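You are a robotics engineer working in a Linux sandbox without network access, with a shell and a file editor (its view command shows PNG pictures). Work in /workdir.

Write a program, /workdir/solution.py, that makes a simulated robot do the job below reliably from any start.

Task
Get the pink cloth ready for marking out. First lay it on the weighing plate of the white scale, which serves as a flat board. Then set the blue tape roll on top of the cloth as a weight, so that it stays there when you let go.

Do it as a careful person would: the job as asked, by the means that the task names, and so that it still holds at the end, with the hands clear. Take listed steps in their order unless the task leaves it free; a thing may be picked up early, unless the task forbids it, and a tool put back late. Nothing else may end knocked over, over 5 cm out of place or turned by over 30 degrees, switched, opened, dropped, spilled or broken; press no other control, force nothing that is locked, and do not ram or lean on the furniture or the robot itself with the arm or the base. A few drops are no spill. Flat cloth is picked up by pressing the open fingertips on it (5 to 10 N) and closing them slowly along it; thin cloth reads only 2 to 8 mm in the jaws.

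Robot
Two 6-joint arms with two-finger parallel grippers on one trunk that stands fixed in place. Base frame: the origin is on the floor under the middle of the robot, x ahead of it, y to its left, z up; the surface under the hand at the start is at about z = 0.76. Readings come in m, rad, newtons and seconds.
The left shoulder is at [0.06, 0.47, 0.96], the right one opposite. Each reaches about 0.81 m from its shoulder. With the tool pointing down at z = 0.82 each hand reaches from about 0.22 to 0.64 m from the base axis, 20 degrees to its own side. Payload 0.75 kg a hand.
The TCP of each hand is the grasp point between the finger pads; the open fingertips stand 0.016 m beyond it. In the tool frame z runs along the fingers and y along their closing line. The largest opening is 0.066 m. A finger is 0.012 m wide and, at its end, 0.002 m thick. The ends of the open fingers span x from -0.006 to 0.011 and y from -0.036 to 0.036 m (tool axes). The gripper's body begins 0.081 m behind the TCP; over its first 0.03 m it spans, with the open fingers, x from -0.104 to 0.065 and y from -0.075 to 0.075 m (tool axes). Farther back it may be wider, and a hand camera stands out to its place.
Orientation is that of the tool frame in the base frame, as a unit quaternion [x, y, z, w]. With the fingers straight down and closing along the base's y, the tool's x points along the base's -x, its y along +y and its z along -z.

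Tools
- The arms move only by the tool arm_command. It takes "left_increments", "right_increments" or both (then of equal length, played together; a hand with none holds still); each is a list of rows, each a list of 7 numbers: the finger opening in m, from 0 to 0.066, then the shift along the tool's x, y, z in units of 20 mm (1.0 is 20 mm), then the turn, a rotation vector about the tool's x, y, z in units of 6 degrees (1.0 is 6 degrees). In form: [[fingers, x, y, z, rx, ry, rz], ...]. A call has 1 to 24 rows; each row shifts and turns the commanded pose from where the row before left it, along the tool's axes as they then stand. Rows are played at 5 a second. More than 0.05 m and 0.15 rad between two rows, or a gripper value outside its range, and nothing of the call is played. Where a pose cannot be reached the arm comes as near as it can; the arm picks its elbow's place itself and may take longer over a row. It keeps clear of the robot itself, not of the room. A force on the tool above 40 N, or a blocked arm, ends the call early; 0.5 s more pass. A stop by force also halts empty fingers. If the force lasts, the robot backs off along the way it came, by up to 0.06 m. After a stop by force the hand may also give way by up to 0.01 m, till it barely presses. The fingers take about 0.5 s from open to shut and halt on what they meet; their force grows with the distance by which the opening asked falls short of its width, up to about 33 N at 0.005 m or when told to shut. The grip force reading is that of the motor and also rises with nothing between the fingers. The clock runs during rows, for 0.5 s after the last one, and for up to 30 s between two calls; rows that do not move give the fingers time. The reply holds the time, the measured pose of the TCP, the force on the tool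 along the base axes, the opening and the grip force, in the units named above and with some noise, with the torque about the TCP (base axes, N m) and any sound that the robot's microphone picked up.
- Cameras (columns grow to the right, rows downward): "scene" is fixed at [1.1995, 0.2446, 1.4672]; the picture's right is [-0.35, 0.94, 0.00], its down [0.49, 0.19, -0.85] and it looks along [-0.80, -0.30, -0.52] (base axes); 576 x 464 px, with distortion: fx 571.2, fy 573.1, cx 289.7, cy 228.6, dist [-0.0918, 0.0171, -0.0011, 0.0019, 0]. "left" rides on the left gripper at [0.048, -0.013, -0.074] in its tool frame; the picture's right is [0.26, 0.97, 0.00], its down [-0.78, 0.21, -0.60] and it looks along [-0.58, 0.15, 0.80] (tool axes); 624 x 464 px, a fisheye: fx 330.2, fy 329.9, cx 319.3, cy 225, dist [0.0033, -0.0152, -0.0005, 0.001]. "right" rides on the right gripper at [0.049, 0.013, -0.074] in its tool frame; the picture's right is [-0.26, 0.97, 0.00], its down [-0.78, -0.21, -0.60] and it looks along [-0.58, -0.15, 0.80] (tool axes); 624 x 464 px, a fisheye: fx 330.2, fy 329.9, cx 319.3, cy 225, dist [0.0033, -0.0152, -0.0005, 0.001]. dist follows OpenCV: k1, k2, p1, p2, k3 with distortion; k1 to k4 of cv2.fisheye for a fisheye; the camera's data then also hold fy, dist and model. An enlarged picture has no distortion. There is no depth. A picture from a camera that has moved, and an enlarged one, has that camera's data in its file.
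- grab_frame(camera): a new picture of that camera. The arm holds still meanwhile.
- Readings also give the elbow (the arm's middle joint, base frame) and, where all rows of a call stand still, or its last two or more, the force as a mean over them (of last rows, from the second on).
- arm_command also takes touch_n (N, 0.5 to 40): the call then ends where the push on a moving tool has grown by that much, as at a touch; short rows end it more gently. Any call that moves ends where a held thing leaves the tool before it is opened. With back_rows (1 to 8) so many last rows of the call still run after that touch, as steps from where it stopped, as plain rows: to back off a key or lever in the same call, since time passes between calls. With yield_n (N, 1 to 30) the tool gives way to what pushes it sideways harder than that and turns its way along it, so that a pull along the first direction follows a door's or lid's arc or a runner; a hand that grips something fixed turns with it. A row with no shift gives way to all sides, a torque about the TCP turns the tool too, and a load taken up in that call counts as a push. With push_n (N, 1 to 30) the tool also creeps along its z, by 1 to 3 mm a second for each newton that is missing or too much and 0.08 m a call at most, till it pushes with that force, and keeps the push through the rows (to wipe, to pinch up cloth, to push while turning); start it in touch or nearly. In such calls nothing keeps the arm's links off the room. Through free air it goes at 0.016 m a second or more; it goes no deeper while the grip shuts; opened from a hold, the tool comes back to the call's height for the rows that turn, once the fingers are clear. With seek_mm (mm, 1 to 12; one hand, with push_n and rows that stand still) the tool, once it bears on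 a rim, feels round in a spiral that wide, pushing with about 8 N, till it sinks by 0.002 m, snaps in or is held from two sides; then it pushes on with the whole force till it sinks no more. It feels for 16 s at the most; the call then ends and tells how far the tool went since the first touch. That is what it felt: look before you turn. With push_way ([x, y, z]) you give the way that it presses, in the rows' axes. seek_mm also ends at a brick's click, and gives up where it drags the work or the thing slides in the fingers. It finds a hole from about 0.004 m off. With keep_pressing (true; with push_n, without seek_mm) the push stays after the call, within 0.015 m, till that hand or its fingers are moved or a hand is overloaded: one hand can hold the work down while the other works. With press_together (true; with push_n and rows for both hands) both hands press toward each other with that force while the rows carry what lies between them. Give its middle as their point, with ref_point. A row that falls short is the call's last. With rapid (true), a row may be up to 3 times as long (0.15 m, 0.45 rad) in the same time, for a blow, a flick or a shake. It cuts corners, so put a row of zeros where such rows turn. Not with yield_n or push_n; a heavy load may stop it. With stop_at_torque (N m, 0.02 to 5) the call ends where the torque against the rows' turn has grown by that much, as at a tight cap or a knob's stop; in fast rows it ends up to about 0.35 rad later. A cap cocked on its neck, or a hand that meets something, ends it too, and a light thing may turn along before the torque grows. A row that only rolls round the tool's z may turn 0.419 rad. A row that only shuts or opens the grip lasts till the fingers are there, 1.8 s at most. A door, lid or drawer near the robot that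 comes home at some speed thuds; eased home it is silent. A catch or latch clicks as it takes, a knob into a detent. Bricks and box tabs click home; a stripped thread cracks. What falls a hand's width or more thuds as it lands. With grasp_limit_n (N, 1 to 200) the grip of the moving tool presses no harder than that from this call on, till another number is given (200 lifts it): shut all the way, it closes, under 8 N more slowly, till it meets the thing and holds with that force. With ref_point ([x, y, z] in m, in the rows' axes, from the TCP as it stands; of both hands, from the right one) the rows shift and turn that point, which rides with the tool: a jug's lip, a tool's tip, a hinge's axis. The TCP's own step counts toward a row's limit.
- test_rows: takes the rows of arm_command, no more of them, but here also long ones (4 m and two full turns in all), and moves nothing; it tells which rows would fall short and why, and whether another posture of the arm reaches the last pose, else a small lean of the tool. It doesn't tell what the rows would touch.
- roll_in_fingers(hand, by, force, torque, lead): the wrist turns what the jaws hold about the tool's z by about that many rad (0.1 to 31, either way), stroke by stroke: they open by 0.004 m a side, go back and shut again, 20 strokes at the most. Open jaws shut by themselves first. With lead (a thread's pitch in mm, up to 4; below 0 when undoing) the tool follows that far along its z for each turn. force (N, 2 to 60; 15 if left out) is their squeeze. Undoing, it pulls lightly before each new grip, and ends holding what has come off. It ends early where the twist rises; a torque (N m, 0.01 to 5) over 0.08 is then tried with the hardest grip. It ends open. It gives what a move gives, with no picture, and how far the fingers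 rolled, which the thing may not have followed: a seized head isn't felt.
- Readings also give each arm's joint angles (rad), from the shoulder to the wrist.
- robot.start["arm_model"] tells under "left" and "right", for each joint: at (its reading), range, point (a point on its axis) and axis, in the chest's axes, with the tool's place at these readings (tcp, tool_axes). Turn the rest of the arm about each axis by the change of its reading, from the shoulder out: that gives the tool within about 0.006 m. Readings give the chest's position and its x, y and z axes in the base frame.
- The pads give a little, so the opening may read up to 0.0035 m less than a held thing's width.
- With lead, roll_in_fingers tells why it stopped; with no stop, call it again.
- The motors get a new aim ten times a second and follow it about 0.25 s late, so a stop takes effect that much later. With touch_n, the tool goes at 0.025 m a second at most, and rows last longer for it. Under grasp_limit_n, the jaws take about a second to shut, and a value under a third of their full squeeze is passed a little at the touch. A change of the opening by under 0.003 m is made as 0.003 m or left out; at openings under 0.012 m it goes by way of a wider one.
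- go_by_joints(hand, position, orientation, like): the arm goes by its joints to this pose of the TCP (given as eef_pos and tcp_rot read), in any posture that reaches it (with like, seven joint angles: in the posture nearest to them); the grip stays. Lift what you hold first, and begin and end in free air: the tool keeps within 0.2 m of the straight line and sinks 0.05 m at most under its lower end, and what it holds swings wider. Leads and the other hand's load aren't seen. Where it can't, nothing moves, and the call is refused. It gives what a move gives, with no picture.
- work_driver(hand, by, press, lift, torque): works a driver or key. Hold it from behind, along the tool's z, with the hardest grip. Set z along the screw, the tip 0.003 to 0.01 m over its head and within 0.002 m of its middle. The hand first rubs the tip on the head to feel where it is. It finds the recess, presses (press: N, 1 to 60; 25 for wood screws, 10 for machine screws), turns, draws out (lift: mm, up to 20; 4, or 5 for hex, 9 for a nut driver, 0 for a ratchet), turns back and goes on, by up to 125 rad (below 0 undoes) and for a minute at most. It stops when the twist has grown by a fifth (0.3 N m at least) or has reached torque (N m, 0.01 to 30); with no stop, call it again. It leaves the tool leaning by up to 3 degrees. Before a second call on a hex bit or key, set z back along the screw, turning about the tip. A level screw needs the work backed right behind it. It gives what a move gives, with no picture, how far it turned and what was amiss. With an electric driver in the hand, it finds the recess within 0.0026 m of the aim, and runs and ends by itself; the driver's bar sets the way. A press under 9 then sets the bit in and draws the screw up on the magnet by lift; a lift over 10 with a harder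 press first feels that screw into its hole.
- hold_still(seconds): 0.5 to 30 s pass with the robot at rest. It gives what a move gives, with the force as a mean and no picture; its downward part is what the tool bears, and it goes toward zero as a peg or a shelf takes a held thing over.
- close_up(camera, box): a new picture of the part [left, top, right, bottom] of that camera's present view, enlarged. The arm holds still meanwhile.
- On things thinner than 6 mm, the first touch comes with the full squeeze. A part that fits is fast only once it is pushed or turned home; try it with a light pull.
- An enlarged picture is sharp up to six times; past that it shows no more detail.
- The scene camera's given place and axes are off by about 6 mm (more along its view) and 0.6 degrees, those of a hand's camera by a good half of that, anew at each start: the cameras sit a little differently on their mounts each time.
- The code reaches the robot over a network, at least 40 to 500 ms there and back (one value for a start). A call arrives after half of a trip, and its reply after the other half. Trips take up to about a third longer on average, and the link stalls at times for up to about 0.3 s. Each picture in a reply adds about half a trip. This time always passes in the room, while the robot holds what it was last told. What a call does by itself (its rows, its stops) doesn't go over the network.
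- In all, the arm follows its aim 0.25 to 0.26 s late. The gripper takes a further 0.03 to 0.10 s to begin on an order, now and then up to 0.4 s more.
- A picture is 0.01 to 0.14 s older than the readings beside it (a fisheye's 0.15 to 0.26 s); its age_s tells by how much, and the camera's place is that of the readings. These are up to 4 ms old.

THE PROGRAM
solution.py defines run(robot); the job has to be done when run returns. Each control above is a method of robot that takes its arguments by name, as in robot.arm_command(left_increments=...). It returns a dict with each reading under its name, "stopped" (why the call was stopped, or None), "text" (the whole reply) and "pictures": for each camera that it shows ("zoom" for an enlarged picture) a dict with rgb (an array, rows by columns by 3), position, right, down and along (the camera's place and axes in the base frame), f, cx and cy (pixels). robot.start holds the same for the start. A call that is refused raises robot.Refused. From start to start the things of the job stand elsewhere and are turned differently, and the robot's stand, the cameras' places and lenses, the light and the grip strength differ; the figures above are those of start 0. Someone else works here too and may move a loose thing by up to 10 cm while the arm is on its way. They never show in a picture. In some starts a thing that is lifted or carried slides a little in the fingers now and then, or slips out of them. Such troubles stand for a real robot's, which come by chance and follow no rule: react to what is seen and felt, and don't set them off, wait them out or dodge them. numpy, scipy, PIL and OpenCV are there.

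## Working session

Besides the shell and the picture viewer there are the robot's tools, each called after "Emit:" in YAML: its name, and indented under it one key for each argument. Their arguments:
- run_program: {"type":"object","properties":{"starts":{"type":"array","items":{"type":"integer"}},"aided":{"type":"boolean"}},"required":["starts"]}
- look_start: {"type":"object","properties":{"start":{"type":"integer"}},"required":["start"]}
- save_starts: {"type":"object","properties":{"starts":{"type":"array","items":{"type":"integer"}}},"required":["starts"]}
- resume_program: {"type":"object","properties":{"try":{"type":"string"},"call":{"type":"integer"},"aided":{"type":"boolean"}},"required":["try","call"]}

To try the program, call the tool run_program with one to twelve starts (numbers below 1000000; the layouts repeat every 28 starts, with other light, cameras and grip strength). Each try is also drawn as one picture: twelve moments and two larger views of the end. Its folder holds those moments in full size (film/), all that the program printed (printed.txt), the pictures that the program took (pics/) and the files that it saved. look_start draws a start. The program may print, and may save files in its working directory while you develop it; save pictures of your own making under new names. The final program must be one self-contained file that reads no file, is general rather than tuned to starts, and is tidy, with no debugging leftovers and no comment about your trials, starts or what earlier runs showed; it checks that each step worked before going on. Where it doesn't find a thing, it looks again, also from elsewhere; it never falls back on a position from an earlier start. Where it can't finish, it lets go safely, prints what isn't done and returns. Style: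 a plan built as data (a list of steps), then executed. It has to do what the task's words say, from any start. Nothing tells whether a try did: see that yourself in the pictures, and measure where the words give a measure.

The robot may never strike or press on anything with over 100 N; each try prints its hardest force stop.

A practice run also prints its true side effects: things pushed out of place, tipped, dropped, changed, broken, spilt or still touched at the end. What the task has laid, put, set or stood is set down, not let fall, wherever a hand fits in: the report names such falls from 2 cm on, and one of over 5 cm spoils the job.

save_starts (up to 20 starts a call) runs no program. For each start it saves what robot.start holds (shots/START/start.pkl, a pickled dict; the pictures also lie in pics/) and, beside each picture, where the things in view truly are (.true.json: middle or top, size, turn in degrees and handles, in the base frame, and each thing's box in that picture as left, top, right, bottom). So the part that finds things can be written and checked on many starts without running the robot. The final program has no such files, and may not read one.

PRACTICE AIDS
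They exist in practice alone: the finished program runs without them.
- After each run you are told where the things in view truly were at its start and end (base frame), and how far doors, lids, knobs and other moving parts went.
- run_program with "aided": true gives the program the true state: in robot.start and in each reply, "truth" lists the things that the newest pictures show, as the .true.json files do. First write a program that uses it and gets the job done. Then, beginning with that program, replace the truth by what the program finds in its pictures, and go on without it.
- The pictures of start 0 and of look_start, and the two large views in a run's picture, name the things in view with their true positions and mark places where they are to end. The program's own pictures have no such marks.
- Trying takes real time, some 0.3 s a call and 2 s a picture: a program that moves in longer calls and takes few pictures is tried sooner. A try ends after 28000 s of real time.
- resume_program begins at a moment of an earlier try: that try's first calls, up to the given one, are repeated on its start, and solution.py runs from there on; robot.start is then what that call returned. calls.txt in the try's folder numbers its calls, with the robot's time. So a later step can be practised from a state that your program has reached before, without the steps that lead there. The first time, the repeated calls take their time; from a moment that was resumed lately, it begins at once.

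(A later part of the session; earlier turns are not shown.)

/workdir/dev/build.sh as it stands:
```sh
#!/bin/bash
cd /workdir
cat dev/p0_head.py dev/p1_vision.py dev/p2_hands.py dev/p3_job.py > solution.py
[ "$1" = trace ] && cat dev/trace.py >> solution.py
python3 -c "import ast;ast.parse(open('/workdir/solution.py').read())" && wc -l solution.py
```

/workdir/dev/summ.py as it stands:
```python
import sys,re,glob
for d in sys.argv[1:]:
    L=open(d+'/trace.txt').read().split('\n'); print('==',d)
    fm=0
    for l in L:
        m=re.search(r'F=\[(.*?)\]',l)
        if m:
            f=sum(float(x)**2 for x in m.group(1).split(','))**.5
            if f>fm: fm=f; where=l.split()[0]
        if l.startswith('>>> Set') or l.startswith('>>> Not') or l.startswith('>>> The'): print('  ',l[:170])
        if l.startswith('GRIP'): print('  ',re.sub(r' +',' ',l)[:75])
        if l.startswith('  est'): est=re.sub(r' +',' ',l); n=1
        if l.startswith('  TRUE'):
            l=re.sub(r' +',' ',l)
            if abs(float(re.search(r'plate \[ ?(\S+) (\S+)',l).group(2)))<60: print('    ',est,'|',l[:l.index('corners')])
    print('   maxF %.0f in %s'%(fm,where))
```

```bash
cd /workdir && dev/build.sh && cmp solution.py dev/solution_v20.py && python3 dev/summ.py runs/038_* && grep -n -A22 'GRIP.*roll' runs/038_start206/trace.txt | head -40 | cut -c1-190; grep -n -A26 'GRIP.*roll' runs/038_start208/trace.txt | head -32 | cut -c1-190
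```

```text
1003 solution.py
== runs/038_start206
   GRIP left [ 26. -56. -80.] 0 2.3 cloth [-7.3 -4.2] s=1.00
      est cloth-plate [-5. -3.] roll-cloth [ -37. -242.] |  TRUE cloth-plate [-8. -1. 11.] open 0.43 roll-cloth [ -35. -242. -17.] tilt 0 
   GRIP left [ 24. -78. -53.] -0.047 1.9 roll [ 2. -3.1] s=0.90 z=0.785 sl=[-0
   >>> Setback: a finger met something before it was astride the roll
      est cloth-plate [-4. -2.] roll-cloth [ -1. -296.] |  TRUE cloth-plate [-8. -1. 11.] open 0.43 roll-cloth [ 1. -295. -17.] tilt 0 
   GRIP right [30. 69. 56.] 0.047 2.8 roll [12.2 4.5] s=0.91 z=0.785 sl=[0. 0.
      est cloth-plate [-5. -2.] roll-cloth [-12. -8.] |  TRUE cloth-plate [-8. -1. 6.] open 0.45 roll-cloth [-11. -11. 11.] tilt 2 
   maxF 38 in draw_cloth_free
== runs/038_start208
   GRIP right [12. 33. 54.] 0 0.4 cloth [ 0. -0.7] s=0.98
      est cloth-plate [11. -0.] roll-cloth [ -87. -194.] |  TRUE cloth-plate [ 4. 4. 13.] open 0.31 roll-cloth [ -80. -199. -19.] tilt 0 
   GRIP right [10. 46. 29.] 0.047 0.3 roll [0.9 2.6] s=0.85 z=0.785 sl=[-0. 0.
   >>> Setback: the roll is not in the fingers
      est cloth-plate [11. -0.] roll-cloth [ -86. -287.] |  TRUE cloth-plate [ 4. 4. 13.] open 0.31 roll-cloth [ -79. -292. -19.] tilt 0 
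   GRIP right [10. 50. 29.] 0.047 0.4 roll [1.2 2.3] s=0.84 z=0.785 sl=[-0. 0.
      est cloth-plate [23. -1.] roll-cloth [-17. -3.] |  TRUE cloth-plate [5. 8. 4.] open 0.34 roll-cloth [ 2. -14. 13.] tilt 1 
   maxF 34 in draw_cloth_free
== runs/038_start305
   GRIP right [22. 38. 54.] 0 1.4 cloth [3.7 5.4] s=0.91
      est cloth-plate [ 6. -8.] roll-cloth [ -97. -170.] |  TRUE cloth-plate [ -2. -13. 10.] open 0.36 roll-cloth [ -90. -164. -16.] tilt 0 
   GRIP right [18. 50. 25.] 0.047 1.0 roll [2.2 0.9] s=0.85 z=0.785 sl=[0. 0.]
      est cloth-plate [-3. 9.] roll-cloth [ 14. -23.] |  TRUE cloth-plate [ -5. -14. 4.] open 0.37 roll-cloth [14. 2. 14.] tilt 2 
   GRIP left [ 12. -19. -47.] -0.047 0.6 roll [0.1 6.2] s=0.78 z=0.803 sl=[1.3
      est cloth-plate [-6. -8.] roll-cloth [ 6. 16.] |  TRUE cloth-plate [-12. -8. 5.] open 0.38 roll-cloth [11. 16. 12.] tilt 2 
   maxF 36 in draw_cloth_free
== runs/038_start307
   GRIP right [30. 41. 59.] 0 2.7 cloth [ -3.9 -12.1] s=1.00
      est cloth-plate [ -5. -15.] roll-cloth [ -73. -257.] |  TRUE cloth-plate [ -6. -12. 11.] open 0.25 roll-cloth [ -71. -258. -17.] tilt 0 
   GRIP right [22. 48. 31.] 0.047 1.6 roll [ 2.2 -13.6] s=0.85 z=0.785 sl=[-0.
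      est cloth-plate [-17. -14.] roll-cloth [-2. -2.] |  TRUE cloth-plate [ -6. -11. 6.] open 0.26 roll-cloth [-12. -4. 13.] tilt 7 
   maxF 32 in draw_cloth_free
67:GRIP left [ 24. -78. -53.] -0.047 1.9 roll [ 2.  -3.1] s=0.90 z=0.785 sl=[-0. -0.]
68-  grip_roll      t=93.6 l p=[ 0.3325 -0.0925  0.8311] lag=[-0.7  0.4  4. ] F=[-10.6, 19.2, 1.4] w=0.0551 
69-  grip_roll      t=94.9 l p=[ 0.3344 -0.0926  0.813 ] lag=[0.4 0.8 4.9] F=[-6.6, 10.7, 4.5] w=0.0551 
70-  grip_roll      t=95.7 l p=[ 0.3349 -0.0933  0.81  ] lag=[0.9 0.1 5.9] F=[-4.0, 6.8, 4.8] w=0.0551 
71-  grip_roll      t=96.5 l p=[ 0.3351 -0.0937  0.8062] lag=[ 1.1 -0.3  6.1] F=[-4.1, 5.6, 5.4] w=0.0551 
72-  grip_roll      t=97.3 l p=[ 0.3349 -0.0937  0.8035] lag=[ 0.9 -0.3  7.4] F=[-10.0, 17.6, 6.3] w=0.0551 
73-  grip_roll      t=98.0 l p=[ 0.3357 -0.0951  0.8035] lag=[ 1.7 -1.7 11.4] F=[-9.4, 15.8, 8.6] w=0.0551 
74->>> Setback: a finger met something before it was astride the roll
75-  grip_roll      t=101.2 l p=[ 0.3329 -0.0888  0.8834] lag=[ -1.1   4.6 -25.2] F=[0.4, -1.8, -8.6] w=0.0551 
76-  grip_roll      t=102.6 l p=[ 0.3338 -0.0905  0.9189] lag=[ -0.2   2.9 -26.3] F=[2.0, -1.5, -8.2] w=0.0551 
77-  survey         t=106.4 l p=[0.3016 0.3559 0.9962] lag=[ 1.6 -4.1 -3.8] F=[11.1, -6.1, 0.3] w=0.0551 
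78-    see scene scale [-25.3   2.3] s=1.81 [-0. -0. -0.] [-0. -0.  0.]
79-    see scene cloth [-11.    1.4] s=1.00 [-0. -0. -0.] [-0. -0.  0.]
80-    see scene roll [-23.6   0.3] s=0.98 z=0.786 sl=[-0.3 -0.1] [-0. -0. -0.] [ 0. -0.  0.]
81-  survey         t=109.6 l p=[0.2754 0.1009 1.0046] lag=[1.4 6.6 4.6] F=[-6.6, 12.9, -5.2] w=0.0551 
82-    see left scale [-5.8 -3.1] s=1.26 [0. 0. 5.] [ 0.   0.4 -0. ]
83-    see left cloth [-11.   -3.6] s=0.91 [-4.  2.  7.] [ 0.2  1.9 -2.8]
84-SURVEY scale [-14.9  -2.2] s=1.26 | cloth [-11.   -3.6] s=0.91 | roll [-13.1  -4.2] s=0.98 z=0.786 sl=[-0.3 -0.1]
85-  est cloth-plate [-4. -2.] roll-cloth [  -1. -296.]
86-  TRUE cloth-plate [-8. -1. 11.] open 0.43 roll-cloth [   1. -295.  -17.] tilt 0 corners [[57.0, -54.0, 18.0], [37.0, 67.0, 4.0], [-52.0, 46.0, 9.0], [-49.0, -64.0, 8.0]]
87->>> Working so that the tape roll rests on the cloth.
88-  reach_for      t=113.9 l p=[0.3009 0.3578 0.9964] lag=[ 0.9 -2.2 -3.6] F=[11.5, -5.6, 2.3] w=0.0551 
89-  reach_for      t=116.2 r p=[ 0.3355 -0.2149  0.9269] lag=[ 1.1 -1.   6.9] F=[2.2, -0.1, 7.5] w=0.0551 
--
96:GRIP right [30. 69. 56.] 0.047 2.8 roll [12.2  4.5] s=0.91 z=0.785 sl=[0. 0.]
97-  grip_roll      t=127.2 r p=[ 0.3739 -0.1731  0.8309] lag=[-2.8 -0.9  3.5] F=[-9.2, -8.0, 3.5] w=0.0551 
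98-  grip_roll      t=128.6 r p=[ 0.3767 -0.1712  0.812 ] lag=[-2.7  0.   3.1] F=[-9.2, -5.8, 6.2] w=0.0551 
99-  grip_roll      t=129.3 r p=[ 0.3772 -0.1709  0.8091] lag=[-2.2  0.3  4.2] F=[-8.8, -5.7, 6.6] w=0.0551 
100-  grip_roll      t=130.1 r p=[ 0.3775 -0.1708  0.8051] lag=[-1.9  0.4  4.2] F=[-8.3, -5.9, 5.8] w=0.0551 
101-  grip_roll      t=130.9 r p=[ 0.3783 -0.1703  0.8007] lag=[-1.1  0.9  3.8] F=[-5.3, -5.0, 5.6] w=0.0551 
102-  grip_roll      t=131.7 r p=[ 0.3783 -0.1701  0.7969] lag=[-1.1  1.1  4. ] F=[-6.2, -4.6, 4.9] w=0.0551 
103-  grip_roll      t=132.4 r p=[ 0.3785 -0.1702  0.7923] lag=[-0.9  1.   3.4] F=[-7.7, -5.0, 6.9] w=0.0551 
104-  grip_roll      t=133.2 r p=[ 0.3792 -0.1699  0.7903] lag=[-0.2  1.3  5.4] F=[-5.2, -4.0, 7.1] w=0.0551 
105-  grip_roll      t=134.0 r p=[ 0.3789 -0.17    0.7856] lag=[-0.5  1.2  4.7] F=[-6.5, -5.5, 6.6] w=0.0551 
106-  grip_roll      t=134.9 r p=[ 0.3799 -0.1695  0.7859] lag=[0.5 1.7 5. ] F=[-2.9, -3.5, 6.3] w=0.0401 
107-  grip_roll      t=135.9 r p=[ 0.3804 -0.1691  0.7861] lag=[1.  2.1 5.2] F=[-2.6, -3.1, 5.1] w=0.0279 
108-  grip_roll      t=137.1 r p=[ 0.3805 -0.1686  0.7859] lag=[1.1 2.6 5. ] F=[-3.3, -2.6, 6.5] w=0.0156 
109-    see right roll [11.8  2.3] s=0.75 z=0.785 sl=[-0.  0.] [ 0. -0.  1.] [-1.5 -0.3  0. ]
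110-  carry          t=140.1 r p=[ 0.3758 -0.1742  0.809 ] lag=[ -3.6  -3.  -12.3] F=[0.9, 3.3, -10.4] w=0.0156 
111-  carry          t=141.1 r p=[ 0.3747 -0.175   0.8251] lag=[ -4.7  -3.8 -13.6] F=[-2.9, 0.1, -10.8] w=0.0156 
66:GRIP right [10. 46. 29.] 0.047 0.3 roll [0.9 2.6] s=0.85 z=0.785 sl=[-0.  0.]
67-  grip_roll      t=82.5 r p=[ 0.3498 -0.2397  0.8287] lag=[ 0.1 -3.7  3.1] F=[-8.2, -7.7, 3.1] w=0.055 
68-  grip_roll      t=84.1 r p=[ 0.3512 -0.235   0.8116] lag=[ 1.5 -2.7  4.1] F=[-5.9, -6.3, 4.9] w=0.055 
69-  grip_roll      t=85.0 r p=[ 0.3516 -0.2345  0.8073] lag=[ 1.9 -2.2  3.8] F=[-7.3, -5.9, 4.0] w=0.055 
70-  grip_roll      t=86.0 r p=[ 0.3521 -0.2338  0.8033] lag=[ 2.4 -1.5  3.8] F=[-4.8, -4.4, 5.7] w=0.055 
71-  grip_roll      t=86.9 r p=[ 0.3531 -0.2331  0.8008] lag=[ 3.4 -0.8  5.3] F=[-1.5, -2.0, 5.8] w=0.055 
72-  grip_roll      t=87.9 r p=[ 0.3533 -0.2326  0.7969] lag=[ 3.6 -0.3  5.4] F=[-0.6, -2.8, 6.9] w=0.055 
73-  grip_roll      t=88.8 r p=[ 0.3535 -0.2324  0.793 ] lag=[ 3.8 -0.1  5.5] F=[-0.9, -2.0, 5.3] w=0.055 
74-  grip_roll      t=89.8 r p=[ 0.3541 -0.2321  0.7883] lag=[4.4 0.2 4.8] F=[-0.5, -1.9, 5.5] w=0.055 
75-  grip_roll      t=90.7 r p=[ 0.3543 -0.2318  0.7855] lag=[4.6 0.5 6. ] F=[1.3, 0.6, 6.6] w=0.055 
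76-  grip_roll      t=91.9 r p=[ 0.3544 -0.2312  0.7844] lag=[4.7 1.1 4.9] F=[0.6, 0.6, 5.9] w=0.0402 
77-  grip_roll      t=92.8 r p=[ 0.3538 -0.2317  0.7839] lag=[4.1 0.6 4.4] F=[-2.7, -2.9, 4.3] w=0.0281 
78-  grip_roll      t=94.2 r p=[ 0.3536 -0.2318  0.7837] lag=[3.9 0.5 4.2] F=[0.7, -0.1, 4.5] w=0.0 
79->>> Setback: the roll is not in the fingers
80-  grip_roll      t=95.7 r p=[ 0.3535 -0.2318  0.7837] lag=[3.8 0.5 4.2] F=[0.2, 1.0, -0.1] w=0.025 
81-  grip_roll      t=96.8 r p=[ 0.3533 -0.2317  0.7837] lag=[3.6 0.6 4.2] F=[0.1, 1.3, 0.3] w=0.0402 
82-  grip_roll      t=100.4 r p=[ 0.3483 -0.2347  0.9052] lag=[ -1.4  -2.4 -10.6] F=[0.8, -0.2, -9.6] w=0.0402 
83-  grip_roll      t=101.5 r p=[ 0.3482 -0.2346  0.9199] lag=[ -1.5  -2.3 -10.7] F=[0.5, -0.4, -9.4] w=0.0402 
84-  survey         t=103.5 r p=[ 0.3035 -0.3566  0.9988] lag=[ 3.5  3.4 -1.2] F=[11.1, 7.1, 2.1] w=0.0402 
85-    see scene scale [ 2.8 -7.1] s=1.80 [ 0. -0.  0.] [ 0.  0. -0.]
86-    see scene cloth [  9.9 -11.4] s=1.00 [ 0. -0.  0.] [ 0.  0. -0.]
87-    see scene roll [ 2.7 -6.3] s=0.96 z=0.785 sl=[-0.1  0. ] [ 0. -0.  0.] [ 0. -0.  0.]
88-  survey         t=106.9 r p=[ 0.3542 -0.1651  1.0032] lag=[ 0.7 -4.4  3.2] F=[-10.3, -11.5, -5.8] w=0.0402 
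89-    see right scale [1.8 3.9] s=1.74 [-0. -0.  3.] [-0.   0.1 -0. ]
90-    see right cloth - [ 1. -3.  3.] [-0.2  0.   1. ]
91-SURVEY scale [0.2 0.7] s=1.74 | cloth [ 7.2 -3.5] s=1.00 | roll [0.  1.6] s=0.96 z=0.785 sl=[-0.1  0. ]
92-  est cloth-plate [11. -0.] roll-cloth [ -86. -287.]
--
98:GRIP right [10. 50. 29.] 0.047 0.4 roll [1.2 2.3] s=0.84 z=0.785 sl=[-0.  0.]
99-  grip_roll      t=117.1 r p=[ 0.3524 -0.329   0.8288] lag=[-0.9 -2.   3.2] F=[-9.5, -5.5, 3.1] w=0.055 
100-  grip_roll      t=118.7 r p=[ 0.3577 -0.3254  0.813 ] lag=[ 3.4 -0.4  5.6] F=[-2.3, -2.0, 6.3] w=0.055 
101-  grip_roll      t=119.6 r p=[ 0.3581 -0.3251  0.8091] lag=[ 3.8 -0.1  5.7] F=[-1.8, -2.2, 6.5] w=0.055 
```

```bash
cd /workdir && for f in $(grep -l "left the tool" runs/*/trace.txt); do echo $f; grep -B2 "left the tool" $f | grep -v '^--' | cut -c1-150; done | tail -70; grep -l "left the tool" runs/*/printed.txt | wc -l; ls -d runs/* | wc -l
```

```text
runs/012_start34/trace.txt
  draw_cloth_free t=54.6 l p=[ 0.353  -0.024   0.8152] lag=[ 11.7  10.6 -19.1] F=[16.6, -17.5, -9.4] w=0.0029 
  draw_cloth_free t=56.0 l p=[ 0.3405 -0.0271  0.8169] lag=[  9.2   7.5 -17.4] F=[15.6, -18.1, -7.3] w=0.0026 
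  draw_cloth_free t=58.1 l p=[ 0.3224 -0.0313  0.8173] lag=[  1.1   3.3 -17. ] F=[-0.5, -0.6, -1.0] w=0.0 stopped in row 3 (left hand): the held thing
runs/012_start39/trace.txt
  grip_roll      t=103.6 r p=[ 0.3296 -0.1869  0.7816] lag=[3.2 3.3 4.2] F=[3.2, 3.5, 5.4] w=0.0281 
  grip_roll      t=104.8 r p=[ 0.3296 -0.1872  0.7815] lag=[3.2 3.  4.1] F=[0.2, 0.9, 6.1] w=0.0171 
  carry          t=107.1 r p=[ 0.3222 -0.195   0.8091] lag=[ -4.2  -4.8 -11.5] F=[0.3, 1.0, 1.3] w=0.0 stopped in row 5 (right hand): the held thing l
>>> Setback: stopped in row 5 (right hand): the held thing left the tool; the commanded pose is now the measured one
runs/014_start20/trace.txt
  grip_roll      t=158.0 l p=[ 0.303  -0.1177  0.7859] lag=[4.4 2.6 7.4] F=[-8.3, 17.2, 3.5] w=0.0175 
  carry          t=159.6 l p=[ 0.3001 -0.1104  0.7943] lag=[  1.5   9.9 -24.6] F=[5.7, -12.0, -10.3] w=0.0175 
  carry          t=161.5 l p=[ 0.2979 -0.1103  0.8259] lag=[ -0.7  10.  -25. ] F=[0.1, -1.8, 0.2] w=0.0 stopped in row 4 (left hand): the held thing l
>>> Setback: stopped in row 4 (left hand): the held thing left the tool; the commanded pose is now the measured one
runs/014_start34/trace.txt
  draw_cloth_free t=54.1 l p=[ 0.3612 -0.0271  0.8153] lag=[ 13.3  11.3 -18.9] F=[18.4, -19.0, -8.8] w=0.0037 
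  draw_cloth_free t=55.5 l p=[ 0.3517 -0.0269  0.8153] lag=[ 13.8  11.5 -18.9] F=[18.9, -18.5, -8.2] w=0.0035 
  draw_cloth_free t=57.7 l p=[ 0.3284 -0.035   0.8186] lag=[  0.5   3.4 -15.6] F=[-1.2, 0.3, -0.4] w=0.0 stopped in row 3 (left hand): the held thing 
runs/015_start105/trace.txt
  grip_roll      t=188.7 l p=[ 0.4113 -0.0478  0.7833] lag=[ 1.9 -0.5  0.6] F=[-7.4, 11.0, 3.3] w=0.018 
  carry          t=190.5 l p=[ 0.4068 -0.0398  0.7966] lag=[ -2.6   7.5 -29.1] F=[0.7, -1.0, -10.1] w=0.0178 
  carry          t=192.3 l p=[ 0.4081 -0.0421  0.8284] lag=[ -1.3   5.2 -27. ] F=[-2.7, 4.2, -0.8] w=0.0 stopped in row 3 (left hand): the held thing 
>>> Setback: stopped in row 3 (left hand): the held thing left the tool; the commanded pose is now the measured one
  carry          t=231.1 l p=[ 0.3985 -0.0314  0.8258] lag=[ -2.3   6.1 -22.2] F=[-0.3, 0.5, -10.3] w=0.0176 
  carry          t=232.4 l p=[ 0.411  -0.0033  0.8324] lag=[ -0.6   1.1 -15.9] F=[12.8, -20.9, -5.9] w=0.0176 
  carry          t=234.3 l p=[0.4184 0.0304 0.8312] lag=[ -2.6  -1.2 -10.8] F=[-1.5, 1.4, -0.6] w=0.0 stopped in row 3 (left hand): the held thing lef
>>> Setback: stopped in row 3 (left hand): the held thing left the tool; the commanded pose is now the measured one
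runs/015_start114/trace.txt
  draw_cloth_free t=55.5 l p=[ 0.3907 -0.0354  0.8152] lag=[  9.7   9.  -19.2] F=[16.9, -18.8, -8.1] w=0.0025 
  draw_cloth_free t=56.9 l p=[ 0.3804 -0.035   0.8165] lag=[  9.4   9.4 -17.9] F=[16.2, -18.5, -7.6] w=0.0025 
  draw_cloth_free t=58.7 l p=[ 0.361  -0.0409  0.8167] lag=[  0.    3.5 -17.7] F=[-2.1, 2.0, -0.7] w=0.0 stopped in row 3 (left hand): the held thing 
runs/015_start117/trace.txt
  grip_roll      t=615.1 l p=[ 0.3652 -0.0508  0.7819] lag=[ 0.  -1.9  7.9] F=[1.8, -4.6, 3.6] w=0.0178 
  carry          t=617.0 l p=[ 0.3609 -0.0431  0.7969] lag=[ -4.3   5.8 -21.2] F=[-0.5, 0.8, -8.9] w=0.0176 
  carry          t=619.0 l p=[ 0.3615 -0.0442  0.8285] lag=[ -3.7   4.7 -18.6] F=[-1.7, 4.5, 0.0] w=0.0 stopped in row 3 (left hand): the held thing l
>>> Setback: stopped in row 3 (left hand): the held thing left the tool; the commanded pose is now the measured one
runs/031_start209/trace.txt
  carry          t=62.7 r p=[ 0.4294 -0.0146  0.8452] lag=[ 11.5 -21.6 -23.8] F=[1.8, -13.0, -9.9] w=0.004 
  carry          t=63.6 r p=[ 0.4285 -0.0155  0.8449] lag=[ 10.6 -22.5 -30.3] F=[5.3, -11.0, -13.6] w=0.004 
  carry          t=65.5 r p=[0.4179 0.0404 0.8843] lag=[-0.1 -3.3  2.6] F=[-4.1, -6.4, -1.7] w=0.0 stopped in row 3 (right hand): the held thing left 
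>>> Setback: stopped in row 3 (right hand): the held thing left the tool; the commanded pose is now the measured one
8
126
```

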